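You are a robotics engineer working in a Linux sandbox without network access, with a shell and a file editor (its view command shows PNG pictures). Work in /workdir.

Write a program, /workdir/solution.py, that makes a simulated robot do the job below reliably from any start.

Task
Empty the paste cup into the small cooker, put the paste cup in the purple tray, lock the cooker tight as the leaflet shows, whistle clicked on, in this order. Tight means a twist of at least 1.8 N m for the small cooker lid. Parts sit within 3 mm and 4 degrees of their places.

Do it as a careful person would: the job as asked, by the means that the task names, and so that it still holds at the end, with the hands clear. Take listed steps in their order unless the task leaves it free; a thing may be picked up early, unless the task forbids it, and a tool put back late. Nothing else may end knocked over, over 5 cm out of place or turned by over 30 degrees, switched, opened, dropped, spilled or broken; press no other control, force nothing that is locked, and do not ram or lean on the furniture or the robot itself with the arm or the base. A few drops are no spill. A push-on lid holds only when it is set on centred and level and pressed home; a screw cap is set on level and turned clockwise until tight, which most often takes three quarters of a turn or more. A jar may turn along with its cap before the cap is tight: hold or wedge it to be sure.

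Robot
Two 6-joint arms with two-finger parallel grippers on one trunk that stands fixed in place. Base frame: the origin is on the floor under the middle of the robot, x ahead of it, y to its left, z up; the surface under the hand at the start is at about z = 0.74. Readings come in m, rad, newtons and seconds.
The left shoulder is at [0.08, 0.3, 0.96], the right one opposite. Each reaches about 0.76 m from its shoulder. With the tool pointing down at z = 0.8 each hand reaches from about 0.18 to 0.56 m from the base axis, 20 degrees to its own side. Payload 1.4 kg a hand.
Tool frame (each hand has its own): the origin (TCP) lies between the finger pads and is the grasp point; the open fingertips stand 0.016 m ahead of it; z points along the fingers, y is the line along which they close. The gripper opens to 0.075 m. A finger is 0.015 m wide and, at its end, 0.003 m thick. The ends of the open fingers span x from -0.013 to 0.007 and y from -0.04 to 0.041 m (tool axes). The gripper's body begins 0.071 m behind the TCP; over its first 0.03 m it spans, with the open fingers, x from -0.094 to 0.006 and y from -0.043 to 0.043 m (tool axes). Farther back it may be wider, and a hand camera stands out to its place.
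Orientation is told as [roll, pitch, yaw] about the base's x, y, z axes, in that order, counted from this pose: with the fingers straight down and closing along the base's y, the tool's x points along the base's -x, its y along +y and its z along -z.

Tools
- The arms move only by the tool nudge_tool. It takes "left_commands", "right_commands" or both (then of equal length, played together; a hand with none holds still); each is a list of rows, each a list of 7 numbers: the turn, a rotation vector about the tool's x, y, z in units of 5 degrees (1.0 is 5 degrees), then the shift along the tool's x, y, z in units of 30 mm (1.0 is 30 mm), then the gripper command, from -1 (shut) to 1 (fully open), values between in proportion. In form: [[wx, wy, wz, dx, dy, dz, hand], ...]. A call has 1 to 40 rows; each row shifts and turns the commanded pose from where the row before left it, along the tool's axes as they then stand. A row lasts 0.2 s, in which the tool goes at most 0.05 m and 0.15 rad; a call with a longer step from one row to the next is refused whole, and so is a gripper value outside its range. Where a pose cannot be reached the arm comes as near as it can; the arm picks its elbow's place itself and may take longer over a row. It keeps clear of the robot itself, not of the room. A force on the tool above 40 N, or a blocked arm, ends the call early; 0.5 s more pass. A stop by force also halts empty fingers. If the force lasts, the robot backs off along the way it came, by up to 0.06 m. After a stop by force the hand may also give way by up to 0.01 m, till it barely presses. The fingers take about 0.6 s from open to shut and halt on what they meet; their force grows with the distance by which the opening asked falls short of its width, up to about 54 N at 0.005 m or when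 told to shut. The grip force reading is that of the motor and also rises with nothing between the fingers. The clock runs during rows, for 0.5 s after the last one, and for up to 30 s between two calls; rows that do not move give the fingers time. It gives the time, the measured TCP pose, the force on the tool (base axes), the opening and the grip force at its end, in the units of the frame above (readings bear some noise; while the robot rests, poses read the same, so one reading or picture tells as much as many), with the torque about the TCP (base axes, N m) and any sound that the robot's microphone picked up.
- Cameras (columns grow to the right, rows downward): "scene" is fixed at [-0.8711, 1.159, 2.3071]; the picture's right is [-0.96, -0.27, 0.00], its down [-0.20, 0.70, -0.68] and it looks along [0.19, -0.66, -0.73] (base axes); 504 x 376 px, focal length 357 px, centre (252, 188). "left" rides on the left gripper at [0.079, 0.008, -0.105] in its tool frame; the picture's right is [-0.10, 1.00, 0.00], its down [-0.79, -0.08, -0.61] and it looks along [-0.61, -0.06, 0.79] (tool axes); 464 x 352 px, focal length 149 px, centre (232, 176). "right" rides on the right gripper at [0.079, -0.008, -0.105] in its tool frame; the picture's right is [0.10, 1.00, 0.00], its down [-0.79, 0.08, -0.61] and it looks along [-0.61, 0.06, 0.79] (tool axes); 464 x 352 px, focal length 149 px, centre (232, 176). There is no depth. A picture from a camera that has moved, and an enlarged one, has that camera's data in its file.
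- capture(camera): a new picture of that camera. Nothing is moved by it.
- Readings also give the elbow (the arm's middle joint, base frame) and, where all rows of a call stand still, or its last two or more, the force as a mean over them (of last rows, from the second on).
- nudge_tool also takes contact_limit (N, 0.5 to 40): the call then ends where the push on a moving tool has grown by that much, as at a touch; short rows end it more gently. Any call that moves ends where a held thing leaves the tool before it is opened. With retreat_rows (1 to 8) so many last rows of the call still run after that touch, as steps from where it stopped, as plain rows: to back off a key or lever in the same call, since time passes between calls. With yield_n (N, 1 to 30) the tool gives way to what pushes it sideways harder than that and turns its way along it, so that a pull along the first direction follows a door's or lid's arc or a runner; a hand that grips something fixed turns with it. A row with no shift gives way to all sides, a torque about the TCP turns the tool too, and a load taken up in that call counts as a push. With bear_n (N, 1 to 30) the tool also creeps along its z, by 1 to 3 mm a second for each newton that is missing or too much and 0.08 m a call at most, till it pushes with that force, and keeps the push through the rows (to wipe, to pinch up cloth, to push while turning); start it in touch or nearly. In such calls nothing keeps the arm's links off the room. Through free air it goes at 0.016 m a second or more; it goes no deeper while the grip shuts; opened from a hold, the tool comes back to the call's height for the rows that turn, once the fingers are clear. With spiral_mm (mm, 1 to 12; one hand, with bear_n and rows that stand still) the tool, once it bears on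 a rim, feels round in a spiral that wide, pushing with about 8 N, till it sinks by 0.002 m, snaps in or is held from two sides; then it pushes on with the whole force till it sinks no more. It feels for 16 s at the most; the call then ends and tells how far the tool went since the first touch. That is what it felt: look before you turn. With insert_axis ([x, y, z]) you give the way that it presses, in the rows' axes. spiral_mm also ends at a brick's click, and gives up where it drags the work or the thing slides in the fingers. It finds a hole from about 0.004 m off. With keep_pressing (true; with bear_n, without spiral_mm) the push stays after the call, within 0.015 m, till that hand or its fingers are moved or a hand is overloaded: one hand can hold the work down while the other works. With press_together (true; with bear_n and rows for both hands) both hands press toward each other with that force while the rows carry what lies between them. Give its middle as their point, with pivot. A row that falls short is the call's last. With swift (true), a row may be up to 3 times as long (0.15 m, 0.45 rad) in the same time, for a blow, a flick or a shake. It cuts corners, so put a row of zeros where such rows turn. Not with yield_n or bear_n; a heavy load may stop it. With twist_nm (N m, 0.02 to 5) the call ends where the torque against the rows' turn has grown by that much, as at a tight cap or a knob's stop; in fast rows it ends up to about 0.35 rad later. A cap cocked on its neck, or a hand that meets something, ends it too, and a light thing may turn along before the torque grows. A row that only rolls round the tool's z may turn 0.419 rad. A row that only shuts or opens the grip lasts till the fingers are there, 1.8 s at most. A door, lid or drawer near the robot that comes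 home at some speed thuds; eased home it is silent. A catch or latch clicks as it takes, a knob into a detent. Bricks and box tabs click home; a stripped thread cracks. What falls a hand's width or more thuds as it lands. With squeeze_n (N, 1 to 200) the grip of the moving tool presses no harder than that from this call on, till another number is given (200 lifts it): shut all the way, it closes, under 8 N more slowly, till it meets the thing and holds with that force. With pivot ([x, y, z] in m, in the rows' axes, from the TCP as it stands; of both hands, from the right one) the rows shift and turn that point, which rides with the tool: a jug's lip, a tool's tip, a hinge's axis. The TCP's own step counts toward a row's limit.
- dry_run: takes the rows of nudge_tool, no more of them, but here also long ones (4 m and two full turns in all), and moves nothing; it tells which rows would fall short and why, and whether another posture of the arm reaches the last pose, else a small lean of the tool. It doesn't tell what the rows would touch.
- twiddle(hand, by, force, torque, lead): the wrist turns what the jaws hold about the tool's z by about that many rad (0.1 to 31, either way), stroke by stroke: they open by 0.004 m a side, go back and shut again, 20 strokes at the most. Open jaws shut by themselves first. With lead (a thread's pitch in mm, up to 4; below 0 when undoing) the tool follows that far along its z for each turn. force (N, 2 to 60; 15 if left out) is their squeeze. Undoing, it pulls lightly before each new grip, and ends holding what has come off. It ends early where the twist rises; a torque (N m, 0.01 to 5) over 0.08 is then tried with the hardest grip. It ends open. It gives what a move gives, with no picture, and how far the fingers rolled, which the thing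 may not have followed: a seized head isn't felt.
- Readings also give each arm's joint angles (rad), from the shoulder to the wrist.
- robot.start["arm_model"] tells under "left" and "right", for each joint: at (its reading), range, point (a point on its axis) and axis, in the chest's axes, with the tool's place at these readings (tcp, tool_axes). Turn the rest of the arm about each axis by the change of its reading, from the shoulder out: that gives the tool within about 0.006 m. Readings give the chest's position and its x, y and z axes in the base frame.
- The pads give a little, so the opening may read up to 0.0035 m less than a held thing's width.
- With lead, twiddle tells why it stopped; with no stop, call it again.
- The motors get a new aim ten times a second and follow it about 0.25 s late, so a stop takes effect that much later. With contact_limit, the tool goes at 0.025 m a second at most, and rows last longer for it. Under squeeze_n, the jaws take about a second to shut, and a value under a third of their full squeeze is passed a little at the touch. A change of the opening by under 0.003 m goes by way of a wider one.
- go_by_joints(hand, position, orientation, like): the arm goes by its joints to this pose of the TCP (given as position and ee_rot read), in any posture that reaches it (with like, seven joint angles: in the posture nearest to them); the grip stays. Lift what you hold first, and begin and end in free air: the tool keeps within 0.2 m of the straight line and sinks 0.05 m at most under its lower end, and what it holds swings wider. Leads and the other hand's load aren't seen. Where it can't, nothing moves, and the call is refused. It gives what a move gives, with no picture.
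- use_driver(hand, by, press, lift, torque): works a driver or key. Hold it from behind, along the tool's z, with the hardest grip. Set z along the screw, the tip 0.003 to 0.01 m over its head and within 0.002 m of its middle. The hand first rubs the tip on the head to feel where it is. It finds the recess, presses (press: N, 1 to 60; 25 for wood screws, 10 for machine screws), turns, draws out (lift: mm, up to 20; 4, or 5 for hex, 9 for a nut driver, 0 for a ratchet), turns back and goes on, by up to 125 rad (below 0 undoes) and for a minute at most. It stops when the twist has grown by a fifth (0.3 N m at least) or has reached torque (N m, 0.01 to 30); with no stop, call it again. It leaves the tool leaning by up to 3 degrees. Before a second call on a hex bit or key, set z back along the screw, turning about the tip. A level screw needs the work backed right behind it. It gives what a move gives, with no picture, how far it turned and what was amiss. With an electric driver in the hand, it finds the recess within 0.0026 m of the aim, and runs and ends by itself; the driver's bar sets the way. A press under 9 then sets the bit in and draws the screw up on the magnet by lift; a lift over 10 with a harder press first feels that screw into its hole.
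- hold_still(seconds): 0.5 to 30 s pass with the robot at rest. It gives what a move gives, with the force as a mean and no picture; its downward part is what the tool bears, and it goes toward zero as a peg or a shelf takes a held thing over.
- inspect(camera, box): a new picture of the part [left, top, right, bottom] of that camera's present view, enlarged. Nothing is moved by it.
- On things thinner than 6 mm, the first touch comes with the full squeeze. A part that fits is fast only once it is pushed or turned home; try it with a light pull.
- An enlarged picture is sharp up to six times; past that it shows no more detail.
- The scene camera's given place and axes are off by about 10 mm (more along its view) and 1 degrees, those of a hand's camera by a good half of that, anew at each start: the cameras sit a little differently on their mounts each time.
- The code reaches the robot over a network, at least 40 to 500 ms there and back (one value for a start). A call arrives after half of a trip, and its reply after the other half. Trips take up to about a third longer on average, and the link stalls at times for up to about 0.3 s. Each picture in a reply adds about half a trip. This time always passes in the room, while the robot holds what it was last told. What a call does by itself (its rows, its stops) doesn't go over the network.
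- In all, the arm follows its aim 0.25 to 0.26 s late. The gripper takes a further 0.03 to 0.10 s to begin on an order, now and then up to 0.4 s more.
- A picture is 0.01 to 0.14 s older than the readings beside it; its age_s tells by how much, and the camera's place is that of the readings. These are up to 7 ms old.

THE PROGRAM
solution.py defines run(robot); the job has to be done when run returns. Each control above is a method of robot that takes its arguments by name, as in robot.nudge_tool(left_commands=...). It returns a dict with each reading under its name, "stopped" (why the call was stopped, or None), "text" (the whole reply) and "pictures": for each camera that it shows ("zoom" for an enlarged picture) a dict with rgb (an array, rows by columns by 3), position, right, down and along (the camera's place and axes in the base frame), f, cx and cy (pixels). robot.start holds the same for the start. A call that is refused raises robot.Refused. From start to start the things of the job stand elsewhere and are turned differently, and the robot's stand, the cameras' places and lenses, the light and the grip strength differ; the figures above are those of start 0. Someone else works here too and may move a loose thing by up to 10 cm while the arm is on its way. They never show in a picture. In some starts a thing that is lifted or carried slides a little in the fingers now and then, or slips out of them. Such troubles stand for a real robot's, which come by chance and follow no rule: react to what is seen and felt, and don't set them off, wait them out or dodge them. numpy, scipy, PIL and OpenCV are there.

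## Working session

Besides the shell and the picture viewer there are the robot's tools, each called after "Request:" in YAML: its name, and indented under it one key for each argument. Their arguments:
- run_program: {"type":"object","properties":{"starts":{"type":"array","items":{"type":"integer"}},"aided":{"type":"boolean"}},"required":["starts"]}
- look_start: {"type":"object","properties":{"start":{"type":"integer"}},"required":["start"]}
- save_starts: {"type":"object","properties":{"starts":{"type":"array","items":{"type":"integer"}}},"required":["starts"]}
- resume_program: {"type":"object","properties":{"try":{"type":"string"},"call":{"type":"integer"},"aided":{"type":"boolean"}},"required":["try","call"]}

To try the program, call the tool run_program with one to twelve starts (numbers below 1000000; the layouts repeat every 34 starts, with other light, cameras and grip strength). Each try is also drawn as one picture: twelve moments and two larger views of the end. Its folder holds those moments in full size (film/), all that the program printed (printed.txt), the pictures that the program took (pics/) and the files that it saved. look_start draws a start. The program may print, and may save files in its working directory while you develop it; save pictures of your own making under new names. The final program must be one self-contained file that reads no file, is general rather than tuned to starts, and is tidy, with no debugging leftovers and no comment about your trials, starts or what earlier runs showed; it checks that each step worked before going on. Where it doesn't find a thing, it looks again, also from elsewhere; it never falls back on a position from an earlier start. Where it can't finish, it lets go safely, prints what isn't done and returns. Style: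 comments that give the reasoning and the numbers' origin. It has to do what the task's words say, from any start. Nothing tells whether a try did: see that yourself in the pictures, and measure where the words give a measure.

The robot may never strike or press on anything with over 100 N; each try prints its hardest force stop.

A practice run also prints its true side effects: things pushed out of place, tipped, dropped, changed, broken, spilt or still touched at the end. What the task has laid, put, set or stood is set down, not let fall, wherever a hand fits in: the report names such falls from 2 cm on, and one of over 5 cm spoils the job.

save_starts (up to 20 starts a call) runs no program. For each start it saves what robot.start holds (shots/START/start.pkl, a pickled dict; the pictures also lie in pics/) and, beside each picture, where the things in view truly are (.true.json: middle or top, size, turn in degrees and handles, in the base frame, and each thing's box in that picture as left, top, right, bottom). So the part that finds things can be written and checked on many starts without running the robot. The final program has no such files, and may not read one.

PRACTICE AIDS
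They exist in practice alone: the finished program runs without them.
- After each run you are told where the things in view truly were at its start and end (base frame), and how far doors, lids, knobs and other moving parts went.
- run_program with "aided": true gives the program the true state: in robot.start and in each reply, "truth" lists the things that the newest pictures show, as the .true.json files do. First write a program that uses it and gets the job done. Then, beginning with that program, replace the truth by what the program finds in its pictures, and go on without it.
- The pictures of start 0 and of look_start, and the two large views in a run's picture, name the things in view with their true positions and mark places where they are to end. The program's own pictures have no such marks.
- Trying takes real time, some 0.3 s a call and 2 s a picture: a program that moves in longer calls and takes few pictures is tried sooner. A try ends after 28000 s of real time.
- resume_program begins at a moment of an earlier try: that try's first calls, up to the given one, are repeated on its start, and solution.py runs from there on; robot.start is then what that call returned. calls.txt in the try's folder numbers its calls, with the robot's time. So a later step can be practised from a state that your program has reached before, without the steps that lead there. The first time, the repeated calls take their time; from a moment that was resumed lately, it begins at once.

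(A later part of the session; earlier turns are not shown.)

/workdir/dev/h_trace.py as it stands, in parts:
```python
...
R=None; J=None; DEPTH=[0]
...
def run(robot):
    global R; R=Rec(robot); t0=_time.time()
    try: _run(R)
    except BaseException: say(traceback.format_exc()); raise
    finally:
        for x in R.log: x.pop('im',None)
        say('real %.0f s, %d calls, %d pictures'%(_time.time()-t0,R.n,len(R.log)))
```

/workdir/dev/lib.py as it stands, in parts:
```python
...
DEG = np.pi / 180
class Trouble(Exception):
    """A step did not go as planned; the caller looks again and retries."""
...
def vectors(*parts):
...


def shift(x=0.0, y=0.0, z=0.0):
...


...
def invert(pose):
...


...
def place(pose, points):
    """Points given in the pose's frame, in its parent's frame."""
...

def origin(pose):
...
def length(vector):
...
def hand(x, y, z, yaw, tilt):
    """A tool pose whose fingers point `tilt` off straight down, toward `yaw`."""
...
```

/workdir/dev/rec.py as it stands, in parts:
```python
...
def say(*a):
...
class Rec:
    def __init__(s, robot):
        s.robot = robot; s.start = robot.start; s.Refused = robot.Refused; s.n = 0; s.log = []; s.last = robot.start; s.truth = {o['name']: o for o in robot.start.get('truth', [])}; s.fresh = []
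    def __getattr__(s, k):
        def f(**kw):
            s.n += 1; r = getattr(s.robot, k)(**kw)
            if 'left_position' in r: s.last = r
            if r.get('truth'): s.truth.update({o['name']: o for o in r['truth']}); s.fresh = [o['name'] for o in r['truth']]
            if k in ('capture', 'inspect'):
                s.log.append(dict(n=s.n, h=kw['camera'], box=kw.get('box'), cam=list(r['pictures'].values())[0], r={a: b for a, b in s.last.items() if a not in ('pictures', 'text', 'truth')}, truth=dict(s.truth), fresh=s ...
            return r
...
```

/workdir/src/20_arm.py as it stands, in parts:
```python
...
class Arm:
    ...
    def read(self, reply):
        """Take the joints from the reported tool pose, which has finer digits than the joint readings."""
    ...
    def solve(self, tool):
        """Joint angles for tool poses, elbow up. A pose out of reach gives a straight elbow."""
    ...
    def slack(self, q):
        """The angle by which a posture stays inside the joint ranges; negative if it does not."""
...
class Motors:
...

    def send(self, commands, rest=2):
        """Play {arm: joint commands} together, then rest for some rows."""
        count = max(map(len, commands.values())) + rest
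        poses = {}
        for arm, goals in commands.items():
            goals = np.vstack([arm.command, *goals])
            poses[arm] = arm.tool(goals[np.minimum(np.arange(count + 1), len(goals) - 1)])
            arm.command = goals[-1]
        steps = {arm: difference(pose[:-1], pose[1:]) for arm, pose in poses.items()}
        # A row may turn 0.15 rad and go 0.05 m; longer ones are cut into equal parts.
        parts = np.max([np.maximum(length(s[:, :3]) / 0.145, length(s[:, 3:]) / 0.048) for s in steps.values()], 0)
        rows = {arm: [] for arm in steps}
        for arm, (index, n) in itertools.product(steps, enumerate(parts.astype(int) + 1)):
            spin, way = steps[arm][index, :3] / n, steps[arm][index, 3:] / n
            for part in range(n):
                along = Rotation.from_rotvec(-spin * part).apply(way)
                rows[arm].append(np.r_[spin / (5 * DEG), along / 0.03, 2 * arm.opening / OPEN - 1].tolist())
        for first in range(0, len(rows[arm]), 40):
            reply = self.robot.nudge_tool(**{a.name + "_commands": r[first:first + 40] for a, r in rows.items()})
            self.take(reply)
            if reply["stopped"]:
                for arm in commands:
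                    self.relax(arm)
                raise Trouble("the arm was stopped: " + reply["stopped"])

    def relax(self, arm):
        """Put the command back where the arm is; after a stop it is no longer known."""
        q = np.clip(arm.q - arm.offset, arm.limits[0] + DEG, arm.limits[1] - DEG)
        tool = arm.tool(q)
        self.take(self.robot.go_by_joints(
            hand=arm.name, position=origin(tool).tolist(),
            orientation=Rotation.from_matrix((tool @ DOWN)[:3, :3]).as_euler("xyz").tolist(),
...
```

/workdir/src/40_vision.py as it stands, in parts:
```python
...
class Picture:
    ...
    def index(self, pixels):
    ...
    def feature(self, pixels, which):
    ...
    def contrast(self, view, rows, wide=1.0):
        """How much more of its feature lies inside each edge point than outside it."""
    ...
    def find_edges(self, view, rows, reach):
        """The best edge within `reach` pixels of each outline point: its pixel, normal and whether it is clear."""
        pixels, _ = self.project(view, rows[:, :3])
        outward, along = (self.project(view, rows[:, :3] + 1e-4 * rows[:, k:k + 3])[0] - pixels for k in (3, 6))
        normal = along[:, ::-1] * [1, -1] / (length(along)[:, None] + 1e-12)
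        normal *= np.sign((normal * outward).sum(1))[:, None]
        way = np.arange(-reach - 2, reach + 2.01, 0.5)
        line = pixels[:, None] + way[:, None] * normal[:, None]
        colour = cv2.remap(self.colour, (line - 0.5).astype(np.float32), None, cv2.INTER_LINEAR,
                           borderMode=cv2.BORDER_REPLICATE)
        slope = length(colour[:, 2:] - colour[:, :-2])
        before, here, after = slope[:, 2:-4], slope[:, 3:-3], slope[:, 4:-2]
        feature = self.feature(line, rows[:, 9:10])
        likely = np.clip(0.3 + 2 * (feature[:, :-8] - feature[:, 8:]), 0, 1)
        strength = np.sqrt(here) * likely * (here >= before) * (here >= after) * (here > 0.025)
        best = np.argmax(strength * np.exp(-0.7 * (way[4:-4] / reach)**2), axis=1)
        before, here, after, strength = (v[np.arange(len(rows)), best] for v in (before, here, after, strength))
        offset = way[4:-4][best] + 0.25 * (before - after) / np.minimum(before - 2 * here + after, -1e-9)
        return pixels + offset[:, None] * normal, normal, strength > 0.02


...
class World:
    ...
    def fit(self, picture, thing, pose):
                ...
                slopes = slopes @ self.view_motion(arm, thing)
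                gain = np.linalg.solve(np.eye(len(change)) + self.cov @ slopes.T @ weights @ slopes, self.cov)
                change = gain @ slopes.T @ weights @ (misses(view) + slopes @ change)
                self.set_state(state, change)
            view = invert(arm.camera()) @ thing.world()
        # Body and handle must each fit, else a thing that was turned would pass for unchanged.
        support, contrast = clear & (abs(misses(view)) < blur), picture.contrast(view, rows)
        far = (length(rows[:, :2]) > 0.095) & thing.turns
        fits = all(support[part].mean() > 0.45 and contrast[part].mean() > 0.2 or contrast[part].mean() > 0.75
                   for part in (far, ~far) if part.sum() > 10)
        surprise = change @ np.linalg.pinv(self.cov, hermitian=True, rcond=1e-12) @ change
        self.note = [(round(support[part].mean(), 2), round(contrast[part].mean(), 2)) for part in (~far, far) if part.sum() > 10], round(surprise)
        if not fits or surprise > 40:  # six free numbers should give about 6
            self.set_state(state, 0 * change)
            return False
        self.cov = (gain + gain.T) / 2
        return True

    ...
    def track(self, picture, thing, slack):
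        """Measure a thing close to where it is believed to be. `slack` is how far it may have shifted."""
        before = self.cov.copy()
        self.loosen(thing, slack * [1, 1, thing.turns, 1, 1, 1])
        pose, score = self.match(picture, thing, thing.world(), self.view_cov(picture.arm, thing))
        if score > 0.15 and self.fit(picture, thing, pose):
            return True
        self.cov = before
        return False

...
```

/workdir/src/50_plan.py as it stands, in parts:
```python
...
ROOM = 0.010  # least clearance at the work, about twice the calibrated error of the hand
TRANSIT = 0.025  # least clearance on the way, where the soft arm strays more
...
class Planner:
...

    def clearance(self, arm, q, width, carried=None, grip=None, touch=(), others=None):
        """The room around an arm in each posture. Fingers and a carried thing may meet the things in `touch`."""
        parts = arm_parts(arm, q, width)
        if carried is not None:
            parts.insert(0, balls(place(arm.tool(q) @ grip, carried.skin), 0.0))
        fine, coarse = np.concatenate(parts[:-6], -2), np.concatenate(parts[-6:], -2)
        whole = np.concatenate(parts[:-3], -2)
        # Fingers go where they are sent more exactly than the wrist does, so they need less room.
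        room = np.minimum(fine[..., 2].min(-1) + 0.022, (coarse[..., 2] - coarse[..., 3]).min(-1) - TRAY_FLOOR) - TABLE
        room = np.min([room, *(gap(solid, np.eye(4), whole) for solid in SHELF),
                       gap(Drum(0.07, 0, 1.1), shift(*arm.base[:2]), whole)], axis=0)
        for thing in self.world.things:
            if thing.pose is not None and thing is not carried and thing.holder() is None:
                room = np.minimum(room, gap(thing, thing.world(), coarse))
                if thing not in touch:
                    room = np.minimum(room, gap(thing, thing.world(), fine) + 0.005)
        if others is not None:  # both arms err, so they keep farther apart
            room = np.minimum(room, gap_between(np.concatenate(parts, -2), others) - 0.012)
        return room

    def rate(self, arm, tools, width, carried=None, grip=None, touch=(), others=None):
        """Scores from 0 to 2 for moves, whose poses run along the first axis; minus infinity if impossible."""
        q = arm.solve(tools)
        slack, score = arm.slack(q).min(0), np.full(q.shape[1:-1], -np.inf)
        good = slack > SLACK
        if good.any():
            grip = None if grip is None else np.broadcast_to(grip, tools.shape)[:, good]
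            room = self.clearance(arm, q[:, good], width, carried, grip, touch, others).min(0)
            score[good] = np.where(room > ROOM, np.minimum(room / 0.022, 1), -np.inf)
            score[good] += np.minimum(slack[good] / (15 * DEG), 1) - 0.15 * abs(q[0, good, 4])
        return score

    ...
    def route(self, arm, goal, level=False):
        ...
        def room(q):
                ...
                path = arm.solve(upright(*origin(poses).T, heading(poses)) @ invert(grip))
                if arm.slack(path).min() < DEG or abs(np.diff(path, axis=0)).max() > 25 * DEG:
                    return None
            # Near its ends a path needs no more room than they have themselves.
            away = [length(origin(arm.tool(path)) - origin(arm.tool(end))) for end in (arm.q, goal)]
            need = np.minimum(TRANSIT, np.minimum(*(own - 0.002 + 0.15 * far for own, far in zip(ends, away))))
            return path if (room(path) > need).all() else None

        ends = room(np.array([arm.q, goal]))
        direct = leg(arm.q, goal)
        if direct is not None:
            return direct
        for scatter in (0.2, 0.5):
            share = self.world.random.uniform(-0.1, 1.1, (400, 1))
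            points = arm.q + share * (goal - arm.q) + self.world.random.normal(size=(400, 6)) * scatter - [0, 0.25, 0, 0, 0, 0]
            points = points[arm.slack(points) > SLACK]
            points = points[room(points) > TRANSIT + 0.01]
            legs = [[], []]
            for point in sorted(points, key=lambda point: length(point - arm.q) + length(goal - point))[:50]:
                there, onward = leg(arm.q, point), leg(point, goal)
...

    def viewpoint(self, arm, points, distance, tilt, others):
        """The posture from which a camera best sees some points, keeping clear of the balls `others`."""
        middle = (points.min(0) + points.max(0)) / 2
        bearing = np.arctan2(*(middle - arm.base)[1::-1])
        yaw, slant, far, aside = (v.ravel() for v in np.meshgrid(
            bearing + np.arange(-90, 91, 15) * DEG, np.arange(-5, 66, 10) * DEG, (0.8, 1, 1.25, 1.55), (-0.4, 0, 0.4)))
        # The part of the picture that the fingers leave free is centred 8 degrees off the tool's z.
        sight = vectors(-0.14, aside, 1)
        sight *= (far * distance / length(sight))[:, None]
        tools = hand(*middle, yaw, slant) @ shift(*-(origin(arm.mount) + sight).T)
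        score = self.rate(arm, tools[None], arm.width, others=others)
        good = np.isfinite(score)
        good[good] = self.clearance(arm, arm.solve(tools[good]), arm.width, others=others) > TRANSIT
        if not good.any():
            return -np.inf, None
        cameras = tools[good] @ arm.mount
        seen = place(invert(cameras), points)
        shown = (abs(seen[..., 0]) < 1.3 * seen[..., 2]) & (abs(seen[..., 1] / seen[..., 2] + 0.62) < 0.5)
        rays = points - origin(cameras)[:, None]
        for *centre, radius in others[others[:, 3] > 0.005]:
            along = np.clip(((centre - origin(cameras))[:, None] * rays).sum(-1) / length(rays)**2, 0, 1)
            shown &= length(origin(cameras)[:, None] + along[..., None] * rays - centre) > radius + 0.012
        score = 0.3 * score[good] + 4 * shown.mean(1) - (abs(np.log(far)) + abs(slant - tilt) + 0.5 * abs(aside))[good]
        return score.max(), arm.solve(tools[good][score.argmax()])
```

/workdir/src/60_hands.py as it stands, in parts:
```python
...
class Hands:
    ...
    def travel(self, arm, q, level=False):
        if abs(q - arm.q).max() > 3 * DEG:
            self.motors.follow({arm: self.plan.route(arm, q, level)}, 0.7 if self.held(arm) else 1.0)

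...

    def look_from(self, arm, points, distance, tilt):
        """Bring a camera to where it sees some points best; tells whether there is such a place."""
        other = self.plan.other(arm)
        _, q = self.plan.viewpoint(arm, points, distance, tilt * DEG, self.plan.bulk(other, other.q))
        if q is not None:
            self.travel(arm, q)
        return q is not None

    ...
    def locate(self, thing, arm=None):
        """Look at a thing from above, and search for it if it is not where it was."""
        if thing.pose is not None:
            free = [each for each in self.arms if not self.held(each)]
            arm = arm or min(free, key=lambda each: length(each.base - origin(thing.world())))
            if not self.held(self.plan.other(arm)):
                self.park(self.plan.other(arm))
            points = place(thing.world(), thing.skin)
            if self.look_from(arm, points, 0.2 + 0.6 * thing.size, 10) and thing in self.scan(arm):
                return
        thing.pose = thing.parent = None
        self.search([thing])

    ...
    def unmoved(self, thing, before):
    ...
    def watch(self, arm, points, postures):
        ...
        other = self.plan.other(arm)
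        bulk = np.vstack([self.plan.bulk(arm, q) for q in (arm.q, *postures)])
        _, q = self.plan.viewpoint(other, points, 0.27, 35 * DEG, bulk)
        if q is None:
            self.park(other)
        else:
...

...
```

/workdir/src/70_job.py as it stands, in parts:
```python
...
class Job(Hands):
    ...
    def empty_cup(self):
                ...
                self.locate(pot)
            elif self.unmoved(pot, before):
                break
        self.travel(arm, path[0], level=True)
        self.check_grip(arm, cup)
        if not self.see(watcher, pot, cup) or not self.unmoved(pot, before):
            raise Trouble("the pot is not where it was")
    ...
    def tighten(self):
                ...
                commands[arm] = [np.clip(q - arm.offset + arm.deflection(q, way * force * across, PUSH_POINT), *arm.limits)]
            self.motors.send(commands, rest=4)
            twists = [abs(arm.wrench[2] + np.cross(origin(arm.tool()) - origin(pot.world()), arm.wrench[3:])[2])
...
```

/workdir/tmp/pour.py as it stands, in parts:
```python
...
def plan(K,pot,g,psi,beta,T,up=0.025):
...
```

```bash
cd /workdir && cut -c1-150 runs/023_start0/say.txt | head -120; tail -1 runs/023_start0/say.txt
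```

```text
  0   0.0 survey
  4   3.6  + r tray s1.0 at(0.4858,0.1179,0.7400)y87.3 l0.0 err(-5.2,-1.1,-0.0)y0.3 1.00/1.19 !0
  4   3.6  + r lid s0.9 at(0.5232,-0.4902,0.7400)y-145.2 l0.1 err(4.0,0.9,0.0)y-0.2 0.84/0.71 0.90/0.78 !1
  4   3.6  + r pot s0.9 at(0.5578,-0.1833,0.7399)y150.3 l0.1 err(2.0,0.7,-0.1)y0.3 0.89/0.40 1.00/0.72 !1
  4   3.6  + r cup s0.9 at(0.4384,-0.3142,0.7400) l0.0 err(1.4,0.8,-0.0) 0.88/0.42 !0
  4   3.6  + r gasket s1.0 at(0.5450,0.1180,0.7526) l0.5 err(-1.0,3.0,-1.4) 0.96/0.56 !0
  4   3.6  + r whistle s0.9 at(0.4083,0.1846,0.7440) l0.0 err(-1.7,0.6,-0.0) 0.91/0.81 !0
  5   3.6  + l tray s1.0 at(0.4928,0.1196,0.7400)y87.0 l0.2 err(1.8,0.6,0.0)y-0.0 1.00/1.24 !5
  5   3.6  + l lid s0.3 at(0.5239,-0.4926,0.7400)y-145.6 l0.1 err(4.7,-1.5,0.0)y-0.6 0.98/0.65 !1
  5   3.6  + l pot s0.8 at(0.5589,-0.1863,0.7400)y150.2 l0.1 err(3.2,-2.3,0.0)y0.2 0.78/0.39 0.95/1.04 !2
  5   3.6  + l cup s0.9 at(0.4390,-0.3161,0.7398) l0.1 err(2.0,-1.1,-0.2) 0.79/0.40 !3
  5   3.6  + l gasket s1.0 at(0.5469,0.1141,0.7528) l0.1 err(0.9,-0.9,-1.2) 0.95/0.58 !1
  5   3.6  + l whistle s0.9 at(0.4099,0.1826,0.7438) l0.0 err(-0.1,-1.4,-0.2) 1.00/0.71 !3
  5   3.6  search 
  5   3.6 empty_cup
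  5   3.6  locate cup
  6  12.1   travel l (0.300,0.480,1.080) t20 miss(-0.1,0.8,-0.3,-0.0,0.0,-0.0)
  7  16.3   travel r (0.476,-0.315,0.913) t5 miss(0.1,0.3,-0.7,0.5,-0.1,-0.1)
  8  16.3   + r tray s0.5 at(0.4915,0.1179,0.7402)y86.7 l0.1 0.97/1.23 !1
  8  16.3   + r lid s0.8 at(0.5211,-0.4930,0.7400)y-145.2 l0.1 err(1.9,-1.8,0.0)y-0.2 0.88/0.83 0.91/0.62 !2
  8  16.3   + r pot s0.7 at(0.5577,-0.1862,0.7402)y150.2 l0.2 err(2.0,-2.2,0.2)y0.2 1.00/0.56 0.97/1.06 !1
  8  16.3   + r cup s1.0 at(0.4381,-0.3157,0.7398) l0.1 err(1.1,-0.7,-0.2) 0.70/0.45 !1
  8  16.3   + r gasket s0.7 at(0.5475,0.1150,0.7540) l0.1 err(1.5,0.0,0.0) 0.95/0.67 !8
  8  16.3  pick right cup 
  8  16.3   travel l (0.300,0.480,1.080) t20 miss(0.1,1.2,-0.8,-0.1,-0.0,0.4)
  8  16.3   jaws r 75 -> 75.2
  9  22.7   travel r (0.438,-0.316,0.897) t54 miss(0.1,-0.1,0.2,0.1,-0.1,-0.2)
 10  22.7   + r cup s0.9 at(0.4374,-0.3155,0.7398) l0.1 err(0.4,-0.5,-0.2) 1.00/0.99 !2
 11  26.3   straight r to(0.437,-0.315,0.842) miss(-2.5,1.8,-3.1) rot(-0.3,0.8,0.3)
 12  26.3   + r cup s0.9 at(0.4371,-0.3152,0.7398) l0.1 err(0.1,-0.2,-0.2) 0.94/0.40 !4
 13  29.8   straight r to(0.437,-0.315,0.787) miss(-1.2,-0.3,-0.2) rot(-0.0,0.2,-0.1)
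 13  29.8   settled (-1.2,-0.3,-0.2) rot(-0.0,0.2,-0.1)
 14  31.5   jaws r 0 -> 53.7
 15  35.0   straight r to(0.436,-0.315,0.847) miss(-1.3,0.5,-1.6) rot(0.1,0.4,-0.1)
 16  35.0  MISS r cup s0.3 at(0.4354,-0.3150,0.7982) l0.5 err(1.4,-1.0,1.2) 0.50/0.14 !6
 16  35.0  watch right  
 17  43.2   travel l (0.383,-0.138,0.896) t65 miss(-0.1,-0.2,0.4,-0.0,-0.0,-0.2)
 18  43.2  + l lid s0.6 at(0.5197,-0.4915,0.7400)y-145.4 l0.1 err(0.5,-0.3,0.0)y-0.4 0.64/0.45 0.92/0.45 !2
 18  43.2  MISS l pot s0.8 at(0.5568,-0.1853,0.7402)y149.9 l0.3 err(1.1,-1.3,0.2)y-0.1 0.84/0.16 0.98/0.86 !4
 18  43.2  + l gasket s0.4 at(0.5453,0.1175,0.7540) l0.2 err(-0.7,2.5,-0.0) 0.86/0.75 !5
 18  43.2  locate pot
 19  49.1   travel l (0.452,-0.072,0.999) t35 miss(-0.0,-0.3,0.4,-0.1,0.4,0.1)
 20  49.1   + l lid s0.3 at(0.5208,-0.4899,0.7401)y-145.2 l0.1 err(1.6,1.2,0.1)y-0.2 0.93/0.56 !0
 20  49.1   + l pot s0.8 at(0.5560,-0.1828,0.7402)y149.9 l0.2 err(0.2,1.2,0.2)y-0.1 0.92/0.59 0.97/1.08 !3
 20  49.1  watch right  
 21  55.0   travel l (0.382,-0.135,0.895) t65 miss(0.1,0.5,-0.0,0.3,-0.4,-0.0)
 22  55.0  + l lid s0.7 at(0.5208,-0.4891,0.7401)y-145.5 l0.1 err(1.6,2.0,0.1)y-0.5 0.63/0.48 0.88/0.39 !1
 22  55.0  MISS l pot s0.8 at(0.5561,-0.1828,0.7402)y149.9 l0.2 err(0.3,1.2,0.2)y-0.1 0.85/0.15 0.92/0.76 !2
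 22  55.0  + l gasket s0.4 at(0.5449,0.1183,0.7540) l0.1 err(-1.1,3.3,-0.0) 0.85/0.78 !0
 22  55.0  locate pot
 23  60.2   travel l (0.452,-0.071,0.999) t35 miss(-0.1,-0.3,0.4,-0.0,0.5,-0.3)
 24  60.2   + l lid s0.3 at(0.5207,-0.4890,0.7401)y-145.4 l0.1 err(1.6,2.1,0.1)y-0.4 0.96/0.57 !1
 24  60.2   + l pot s0.8 at(0.5560,-0.1827,0.7402)y149.9 l0.3 err(0.2,1.3,0.2)y-0.1 0.94/0.60 0.97/1.01 !0
 24  60.2  watch right  
 25  66.0   travel l (0.382,-0.134,0.895) t65 miss(-0.0,0.5,-0.2,0.3,-0.2,0.2)
 26  66.0  + l lid s0.7 at(0.5206,-0.4888,0.7400)y-145.5 l0.1 err(1.5,2.4,0.0)y-0.5 0.64/0.46 0.88/0.44 !1
 26  66.0  MISS l pot s0.8 at(0.5560,-0.1827,0.7402)y149.9 l0.3 err(0.2,1.3,0.2)y-0.1 0.85/0.15 0.98/0.78 !3
 26  66.0  + l gasket s0.4 at(0.5449,0.1183,0.7540) l0.2 err(-1.1,3.3,-0.0) 0.90/0.79 !0
 26  66.0  locate pot
 27  71.3   travel l (0.452,-0.070,0.999) t35 miss(0.0,-0.8,1.3,-0.7,0.0,0.2)
 28  71.3   + l lid s0.3 at(0.5207,-0.4887,0.7400)y-145.5 l0.1 err(1.5,2.5,0.0)y-0.5 0.94/0.56 !0
 28  71.3   + l pot s0.8 at(0.5559,-0.1823,0.7402)y149.9 l0.3 err(0.1,1.7,0.2)y-0.1 0.93/0.59 1.00/1.04 !1
 29  79.2  travel r (0.549,-0.144,0.910) t55 miss(-7.9,-26.2,22.4,-20.8,11.8,-33.4)
 30  79.2  + l pot s0.8 at(0.5556,-0.1822,0.7402)y149.9 l0.2 err(-0.2,1.8,0.2)y-0.1 0.87/0.64 1.00/1.03 !1
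 30  79.2  MISS l cup s0.1 at(0.5347,-0.2063,0.9603) l1.0 err(-0.3,3.7,2.3) 
 43 111.3  + l pot s0.8 at(0.5551,-0.1833,0.7402)y149.9 l0.2 err(-0.7,0.7,0.2)y-0.1 0.79/0.63 0.97/0.97 !16
 46 115.1 stow_cup
 46 115.1  fetch cup 
 46 115.1  set_down cup goal:tray
 46 115.1   bring right cup goal:tray 0
 47 115.1    + r cup s0.3 at(0.4660,-0.1733,1.0736) l11.3 err(-6.0,-3.3,8.6) 0.94/0.21 !0
 47 115.1    watch right  
 48 121.1     travel l (0.397,0.126,0.934) t35 miss(-0.2,-0.2,0.5,0.2,0.2,-0.4)
 49 121.1    + l tray s0.5 at(0.4902,0.1209,0.7401)y86.8 l0.1 err(-0.8,1.9,0.1)y-0.2 1.00/1.25 !2
 49 121.1    + l pot s0.7 at(0.5556,-0.1836,0.7402)y149.5 l0.2 err(-0.2,0.4,0.2)y-0.5 0.75/0.22 1.00/0.83 !7
 49 121.1    + l gasket s0.3 at(0.5441,0.1174,0.7542) l0.1 err(-1.9,2.4,0.2) 0.95/0.81 !3
 50 123.8    travel r (0.376,0.063,0.842) t56 miss(-18.3,3.2,-95.0,113.4,-45.0,36.8)
 51 123.8    MISS l cup s0.0 at(0.4687,-0.1785,1.1308) l7.1 err(2.7,-2.5,10.8) 
 52 123.8    + r cup s0.3 at(0.4686,-0.1786,1.1309) l7.3 err(2.6,-1.6,15.9) 0.95/0.21 !0
 55 135.2    straight r to(0.376,0.063,0.806) miss(73.1,-89.4,77.7) rot(18.3,6.5,10.1)
 57 146.2   straight r to(0.376,0.063,0.788) miss(51.8,-100.9,63.6) rot(17.8,10.1,9.5)
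 58 148.1   lean -0.7 at(0.4239,-0.0385,0.8459) F(-0.1,-0.4,-0.4) 
 58 148.1   release right cup tray
 59 150.0    lean 0.0 at(0.4233,-0.0377,0.8455) F(0.5,0.1,-0.6) 
 60 151.7    jaws r 75 -> 74.4
 61 155.1    straight r to(0.424,-0.037,0.927) miss(36.7,-80.7,86.1) rot(15.6,7.9,9.1)
 61 155.1  locate cup
 62 161.5   travel l (0.300,0.480,1.080) t20 miss(-0.1,-0.7,0.1,0.2,0.0,-0.2)
 63 164.7   travel r (0.428,-0.034,0.918) t15 miss(-12.4,1.4,-30.7,28.1,-17.4,13.8)
 64 164.7   + r tray s0.7 at(0.4892,0.1216,0.7401)y86.8 l0.0 err(-1.8,2.6,0.1)y-0.2 0.96/1.25 !0
 64 164.7   + r lid s0.4 at(0.5206,-0.4891,0.7400)y-145.4 l0.1 err(1.4,2.0,0.0)y-0.4 0.94/0.92 !0
 64 164.7   + r pot s0.9 at(0.5557,-0.1833,0.7402)y150.1 l0.2 err(-0.1,1.7,0.2)y0.1 0.98/0.47 0.75/0.55 !3
 64 164.7   + r cup s0.8 at(0.4141,-0.0490,0.7400) l0.0 err(-0.9,3.0,-0.0) 0.81/0.56 !4
 64 164.7   + r gasket s1.0 at(0.5442,0.1180,0.7544) l0.1 err(-1.8,3.0,0.4) 0.92/0.64 !1
 64 164.7  TROUBLE the cup is not in the tray
 64 164.7 recover
 64 164.7 stow_cup
 64 164.7  fetch cup 
 64 164.7   locate cup
 64 164.7    travel l (0.300,0.480,1.080) t20 miss(0.0,-0.8,0.1,0.1,0.1,-0.3)
 65 167.9    travel r (0.424,-0.040,0.918) t14 miss(-12.1,3.2,-34.1,29.9,-17.1,13.7)
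 66 167.9    + r tray s0.7 at(0.4900,0.1218,0.7401)y86.7 l0.0 err(-1.0,2.8,0.1)y-0.3 0.96/1.25 !4
 66 167.9    + r lid s0.4 at(0.5207,-0.4885,0.7400)y-145.3 l0.1 err(1.5,2.7,0.0)y-0.3 0.95/0.91 !1
 66 167.9    + r pot s0.9 at(0.5563,-0.1827,0.7402)y150.4 l0.2 err(0.6,2.3,0.2)y0.4 0.95/0.46 0.86/0.58 !2
 66 167.9    + r cup s0.9 at(0.4143,-0.0490,0.7400) l0.1 err(-0.7,3.0,-0.0) 0.74/0.53 !0
 66 167.9    + r gasket s1.0 at(0.5444,0.1181,0.7543) l0.1 err(-1.6,3.1,0.3) 0.91/0.65 !2
 66 167.9   TROUBLE no grasp leads on with the cup
 66 167.9 recover
 66 167.9 stow_cup
 66 167.9  fetch cup 
 66 167.9   locate cup
 66 167.9    travel l (0.300,0.480,1.080) t20 miss(0.0,-0.7,-0.2,0.3,0.1,-0.3)
 67 176.5    travel r (0.424,-0.040,0.918) t15 miss(-12.1,2.7,-32.9,30.0,-17.4,14.1)
 68 176.5    + r tray s0.7 at(0.4895,0.1211,0.7400)y86.6 l0.0 err(-1.5,2.1,0.0)y-0.4 0.94/1.25 !8
 68 176.5    + r lid s0.4 at(0.5205,-0.4882,0.7400)y-145.3 l0.1 err(1.3,2.9,-0.0)y-0.3 0.88/0.87 !1
 68 176.5    + r pot s0.9 at(0.5560,-0.1829,0.7402)y150.5 l0.2 err(0.2,2.1,0.2)y0.5 0.98/0.46 0.93/0.61 !1
 68 176.5    + r cup s0.9 at(0.4142,-0.0493,0.7400) l0.1 err(-0.8,2.7,-0.0) 0.66/0.50 !1
 68 176.5    + r gasket s1.0 at(0.5443,0.1179,0.7543) l0.2 err(-1.7,2.9,0.3) 0.92/0.63 !0
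 68 176.5   TROUBLE no grasp leads on with the cup
 68 176.5 recover
real 433 s, 92 calls, 28 pictures
```

View /workdir/runs/023_start0/film.png

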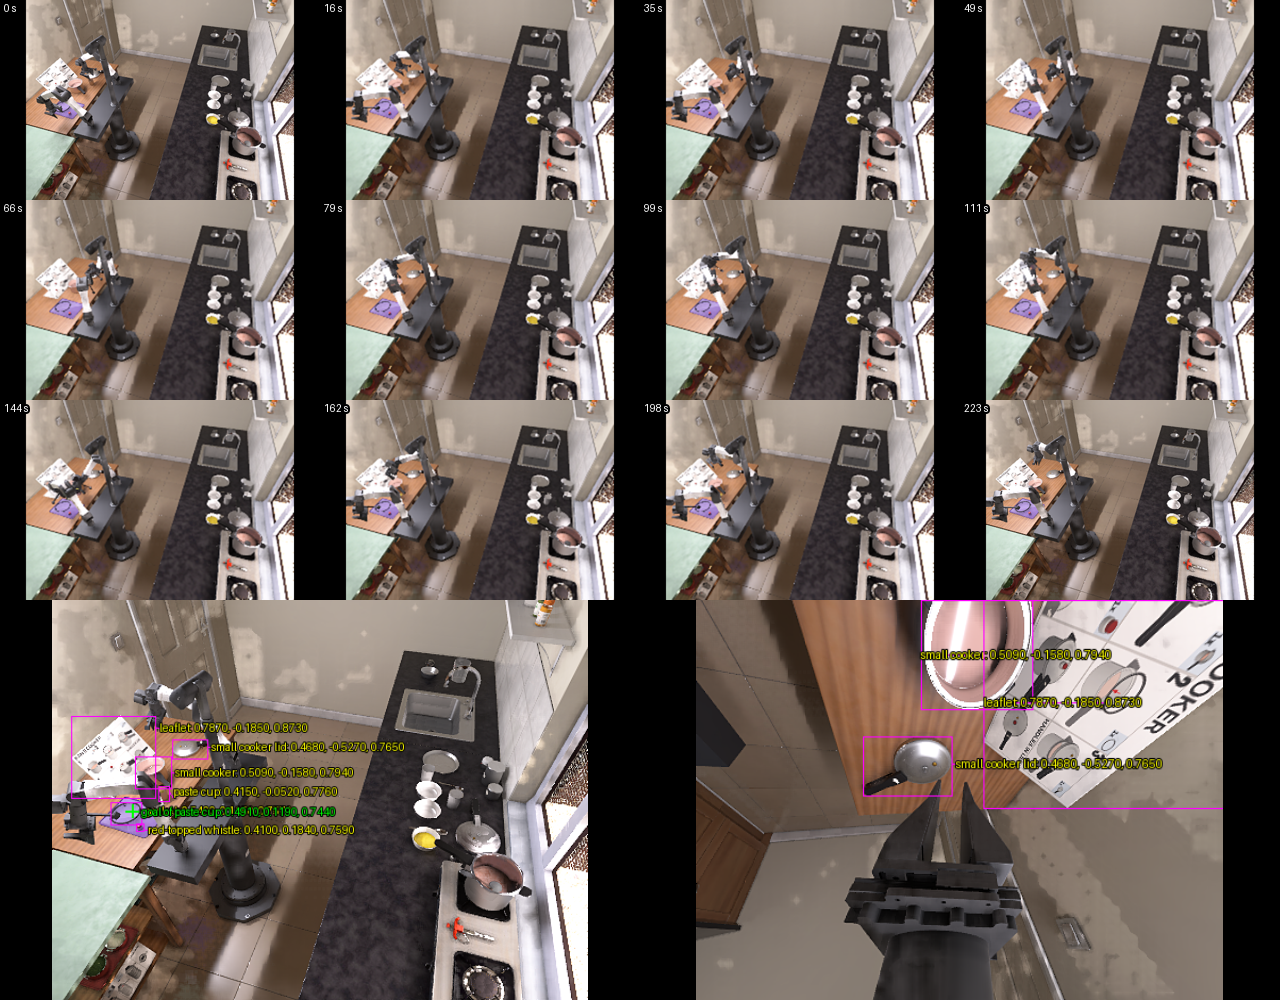

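```bash
cd /workdir && sed -n 26,33p runs/023_start0/calls.txt | cut -c1-400; python3 tools/mont.py 2>&1 | tail -3; cat tools/mont.py; ls runs/023_start0 | tr '\n' ' '
```

```text
26 66.2 s capture
27 71.3 s nudge_tool
28 71.4 s capture
29 79.2 s nudge_tool
30 79.4 s inspect
31 86.1 s nudge_tool
32 87.5 s nudge_tool
33 88.8 s nudge_tool
    mont(sys.argv[4:],sys.argv[1],int(sys.argv[2]),float(sys.argv[3]))
                      ~~~~~~~~^^^
IndexError: list index out of range
import sys
from PIL import Image, ImageDraw
def mont(files,out,cols=3,scale=1.0,labels=None):
    ims=[Image.open(f).convert('RGB') if isinstance(f,str) else Image.fromarray(f) for f in files]
    w=int(max(i.width for i in ims)*scale);h=int(max(i.height for i in ims)*scale)
    rows=(len(ims)+cols-1)//cols
    M=Image.new('RGB',(w*cols,h*rows))
    for k,i in enumerate(ims):
        i=i.resize((int(i.width*scale),int(i.height*scale)),Image.LANCZOS)
        lab=labels[k] if labels else (files[k][-28:] if isinstance(files[k],str) else str(k))
        ImageDraw.Draw(i).text((2,2),lab,fill=(255,255,0))
        M.paste(i,((k%cols)*w,(k//cols)*h))
    M.save(out)
if __name__=='__main__':
    mont(sys.argv[4:],sys.argv[1],int(sys.argv[2]),float(sys.argv[3]))
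calls.txt film film.png pics printed.txt say.txt solution.py v004.jpg v005.jpg v008.jpg v010.jpg v012.jpg v016.jpg v018.jpg v020.jpg v022.jpg v024.jpg v026.jpg v028.jpg v030.jpg v043.jpg v047.jpg v049.jpg v051.jpg v052.jpg v064.jpg v066.jpg v068.jpg v070.jpg v072.jpg v075.jpg v088.jpg v090.jpg 
```

```bash
cd /workdir/runs/023_start0 && python3 ../../tools/mont.py ../../tmp/m.png 3 0.62 v010.jpg v012.jpg v016.jpg v018.jpg v020.jpg v030.jpg v043.jpg v047.jpg v049.jpg
```

```text
(no output)
```

View /workdir/tmp/m.png

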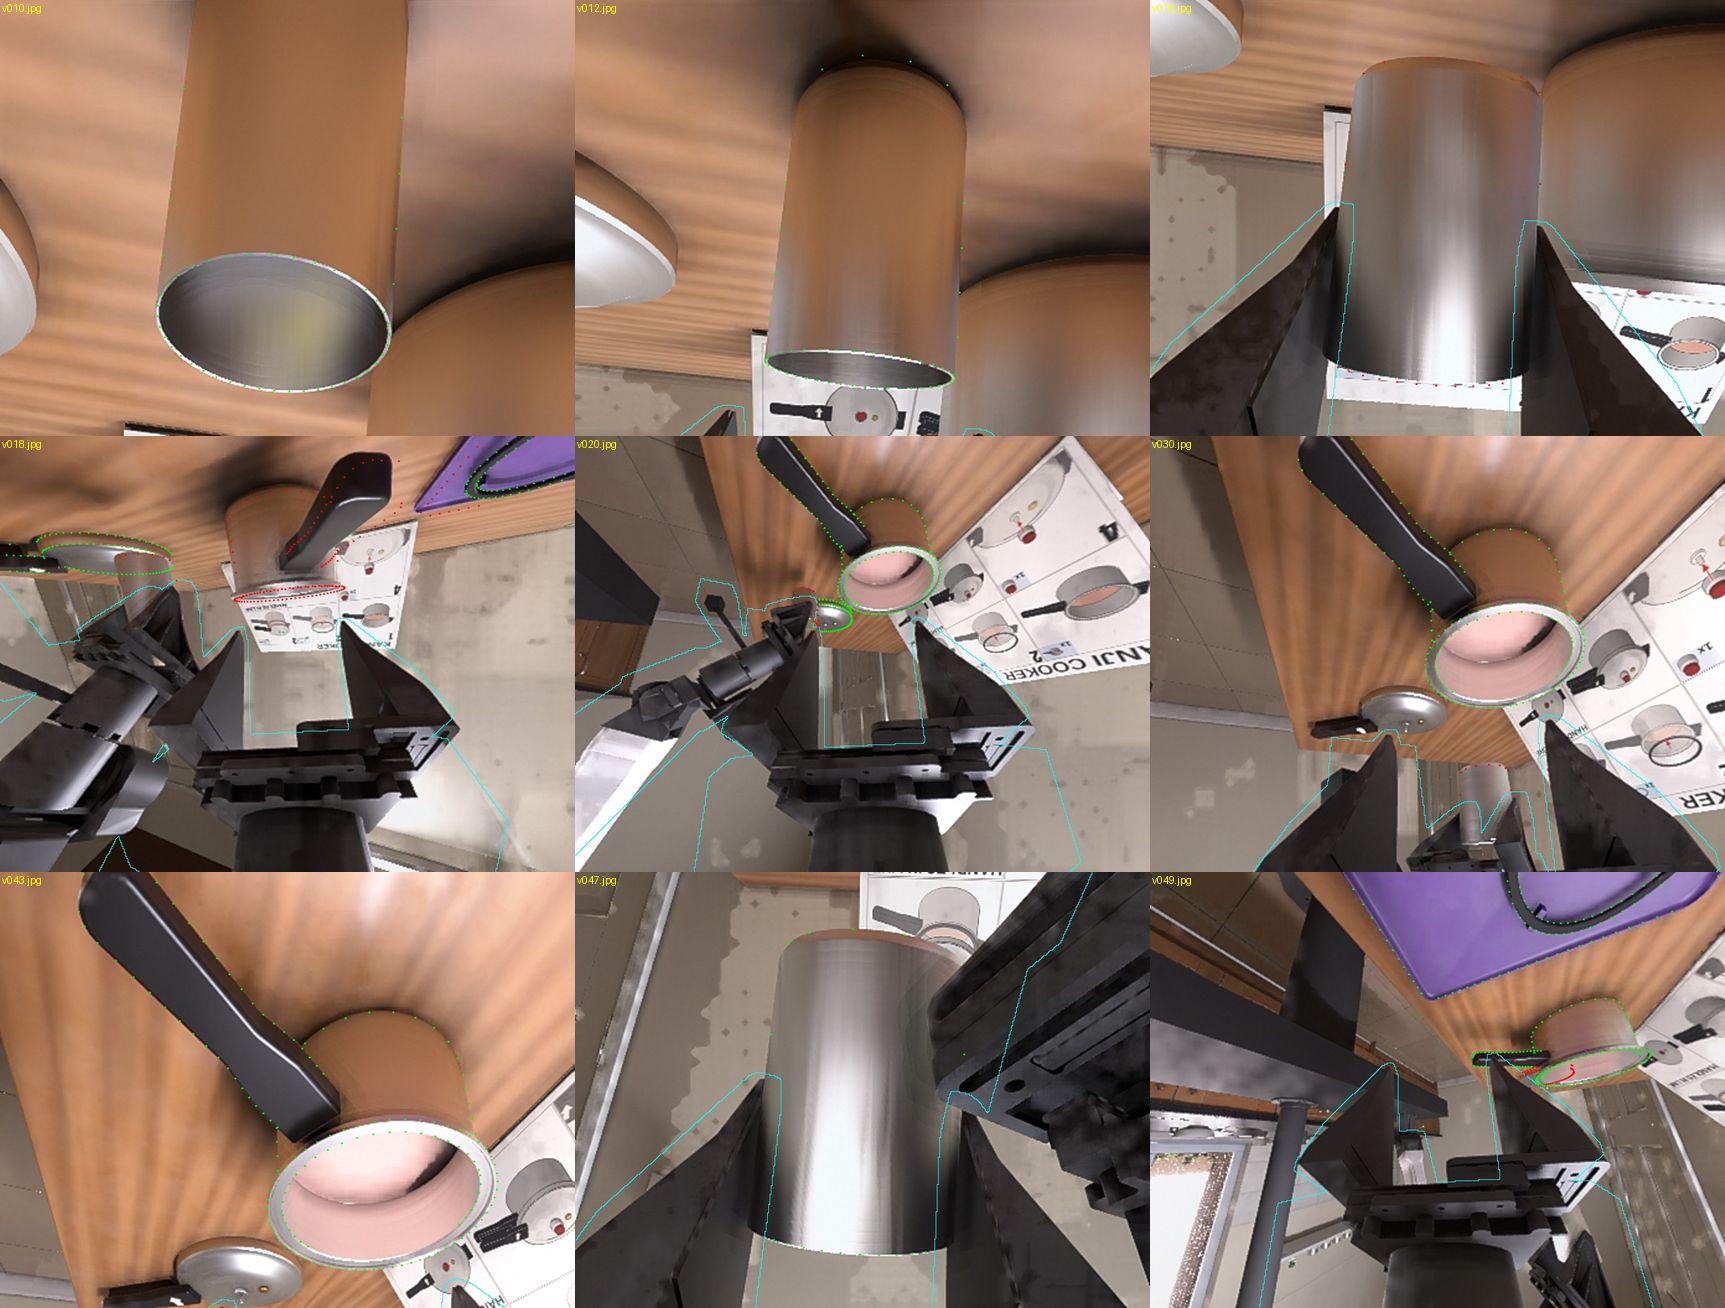

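```bash
cd /workdir && python3 - <<'P'
s=open('src/40_vision.py').read()
s=s.replace("""        fits = all(support[part].mean() > 0.45 and contrast[part].mean() > 0.2 or contrast[part].mean() > 0.75
                   for part in (far, ~far) if part.sum() > 10)
""","""        fits = all(support[part].mean() > 0.42 and support[part].mean() * contrast[part].mean() > 0.08
                   for part in (far, ~far) if part.sum() > 10)
""")
s=s.replace("likely = np.clip(0.3 + 2 * (feature[:, :-8] - feature[:, 8:]), 0, 1)","likely = np.clip(0.3 + 2 * (feature[:, :-8] - feature[:, 8:]), 0.1, 1)")
s=s.replace("if score > 0.15 and self.fit","if score > 0.11 and self.fit")
open('src/40_vision.py','w').write(s)
s=open('src/50_plan.py').read()
s=s.replace("""        ends = room(np.array([arm.q, goal]))
""","""        ends = room(np.array([arm.q, goal]))
        if ends[1] < 0.3 * ROOM or arm.slack(goal) < 0:
            raise Trouble("there is no room where the hand should go")
""")
a=s.index("    def viewpoint(")
s=s[:a]+'''    def viewpoint(self, arm, points, distance, slant, others):
        """The posture from which a camera best sees some points, keeping clear of the balls `others`.

        `distance` and `slant` (from the vertical) are those that the line of sight should have.
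        """
        middle = (points.min(0) + points.max(0)) / 2
        bearing = np.arctan2(*(middle - arm.base)[1::-1])
        yaw, tilt, far, aside = (v.ravel() for v in np.meshgrid(
            bearing + np.arange(-100, 101, 20) * DEG, np.arange(-5, 56, 10) * DEG, (0.8, 1, 1.25, 1.55), (-0.5, 0, 0.5)))
        # The part of the picture that the fingers leave free is centred 8 degrees off the tool's z.
        sight = vectors(-0.14, aside, 1)
        sight *= (far * distance / length(sight))[:, None]
        tools = hand(*middle, yaw, tilt) @ shift(*-(origin(arm.mount) + sight).T)
        score = self.rate(arm, tools[None], arm.width, others=others, need=TRANSIT)
        good = np.isfinite(score)
        if not good.any():
            return None
        eyes, seen = origin(tools[good] @ arm.mount)[:, None], place(invert(tools[good] @ arm.mount), points)
        shown = (abs(seen[..., 0]) < 1.3 * seen[..., 2]) & (abs(seen[..., 1] / seen[..., 2] + 0.62) < 0.5)
        rays = points - eyes
        for *centre, radius in others[others[:, 3] > 0.005]:
            along = np.clip(((centre - eyes) * rays).sum(-1) / length(rays)**2, 0, 1)
            shown &= length(eyes + along[..., None] * rays - centre) > radius + 0.008
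        steep = np.arccos((eyes[:, 0, 2] - middle[2]) / (far[good] * distance))
        score = (0.2 * score - abs(np.log(far)) - 0.3 * abs(aside))[good] + 4 * shown.mean(1) - 5 * (steep - slant)**2
        return arm.solve(tools[good][score.argmax()])
'''
s=s.replace("touch=(), others=None):\n        \"\"\"Scores","touch=(), others=None, need=ROOM):\n        \"\"\"Scores").replace("np.where(room > ROOM, np.minimum(room / 0.022, 1), -np.inf)","np.where(room > need, np.minimum(room / 0.022, 1), -np.inf)")
open('src/50_plan.py','w').write(s)
s=open('src/60_hands.py').read()
s=s.replace("_, q = self.plan.viewpoint","q = self.plan.viewpoint").replace("def look_from(self, arm, points, distance, tilt)","def look_from(self, arm, points, distance, slant)").replace("distance, tilt * DEG,","distance, slant * DEG,")
s=s.replace("0.2 + 0.6 * thing.size, 10)","0.2 + 0.6 * thing.size, 15)").replace("0.27, 35 * DEG, bulk","0.27, 42 * DEG, bulk")
s=s.replace("""        if abs(q - arm.q).max() > 3 * DEG:
""","""        if abs(q - arm.q).max() > 1.5 * DEG:
""")
open('src/60_hands.py','w').write(s)
s=open('src/20_arm.py').read()
s=s.replace('''            if reply["stopped"]:
                for arm in commands:
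                    self.relax(arm)
                raise Trouble("the arm was stopped: " + reply["stopped"])
''','''            if reply["stopped"]:
                self.give_up(commands, "the arm was stopped: " + reply["stopped"])
        # An arm that keeps clear of the robot falls short without a stop.
        if any(abs(arm.command - arm.q + arm.offset).max() > stray for arm in commands):
            self.give_up(commands, "the arm fell short")

    def give_up(self, arms, why):
        for arm in arms:
            self.relax(arm)
        raise Trouble(why)
''').replace("def send(self, commands, rest=2):","def send(self, commands, rest=2, stray=12 * DEG):")
open('src/20_arm.py','w').write(s)
s=open('src/70_job.py').read()
s=s.replace("""            elif self.unmoved(pot, before):
                break
        self.travel""","""            elif self.unmoved(pot, before):
                break
        else:
            raise Trouble("the pot was not seen")
        self.travel""").replace("self.motors.send(commands, rest=4)","self.motors.send(commands, rest=4, stray=25 * DEG)")
open('src/70_job.py','w').write(s)
s=open('dev/rec.py').read()
s=s.replace("s.n += 1; r = getattr(s.robot, k)(**kw)","s.n += 1; t0 = _time.time(); r = getattr(s.robot, k)(**kw); s.t[k] = s.t.get(k, 0) + _time.time() - t0\n            for l in r['text'].splitlines():\n                if r.get('stopped') or any(w in l for w in ('short', 'reach', 'heard', 'clear')): say('    TEXT', l[:200]) if ':' not in l[:30] or any(w in l for w in ('short', 'reach', 'heard', 'clear', 'stop')) else 0")
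s=s.replace("s.n = 0;","s.n = 0; s.t = {};")
open('dev/rec.py','w').write(s)
s=open('dev/h_trace.py').read()
s=s.replace("R.n,len(R.log)))","R.n,len(R.log)),{k:round(v) for k,v in R.t.items()},'cpu %.0f'%_time.process_time())")
open('dev/h_trace.py','w').write(s)
P
cat > tools/log.sh <<'P'
#!/bin/bash
# log.sh DIR [from [to]]: the trace without routine sightings of other things
d=$(ls -d /workdir/runs/*_start$1 | tail -1); [ -d "/workdir/runs/$1" ] && d=/workdir/runs/$1
awk -v a=${2:-0} -v b=${3:-9999} '{n=$1+0; if ($1 ~ /^[0-9]+$/) cur=n} cur>=a && cur<=b' $d/say.txt | grep -v -E "travel . \(0.300,-?0.480|\+ . tray|search $" | sed -E 's/ +/ /g; s/0\.([0-9])/.\1/g' | cut -c1-170
P
chmod +x tools/log.sh; tools/build.sh dev/rec.py dev/h_trace.py && python3 -c "import solution"
```

```text
(no output)
```

Request:
run_program:
  starts: [0]
  aided: true

```text
start 0: the program ran to its end; ended at 262 s after 102 calls; force stops 0; side effects: none; picture: runs/024_start0/film.png
truly, at the start (base frame, m): paste cup middle [0.437, -0.315, 0.776], turned -90.0 degrees; small cooker middle [0.509, -0.157, 0.794], turned 150.0 degrees; kanji tray top [0.491, 0.119, 0.744], turned -93.0 degrees; gasket middle [0.546, 0.115, 0.757], turned -93.0 degrees; small cooker lid middle [0.468, -0.527, 0.765], turned -145.0 degrees; red-topped whistle middle [0.41, 0.184, 0.759], turned 87.0 degrees; purple tray middle [0.491, 0.119, 0.747], turned -93.0 degrees; leaflet middle [0.787, -0.185, 0.873], turned -90.0 degrees
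truly, at the end (base frame, m): small cooker middle [0.509, -0.158, 0.794], turned 150.0 degrees; kanji tray top [0.491, 0.119, 0.744], turned -93.0 degrees; gasket middle [0.562, -0.186, 0.85], turned -113.0 degrees; small cooker lid middle [0.468, -0.527, 0.765], turned -145.0 degrees; red-topped whistle middle [0.41, 0.184, 0.759], turned 87.0 degrees
Trouble: the gasket does not lie in its seat
Trouble: no grasp leads on with the gasket
Trouble: no grasp leads on with the gasket
Trouble: no grasp leads on with the gasket
Trouble: no grasp leads on with the gasket
Not done: lay the gasket in the rim; set the lid on; turn the lid tight; click the whistle on
```

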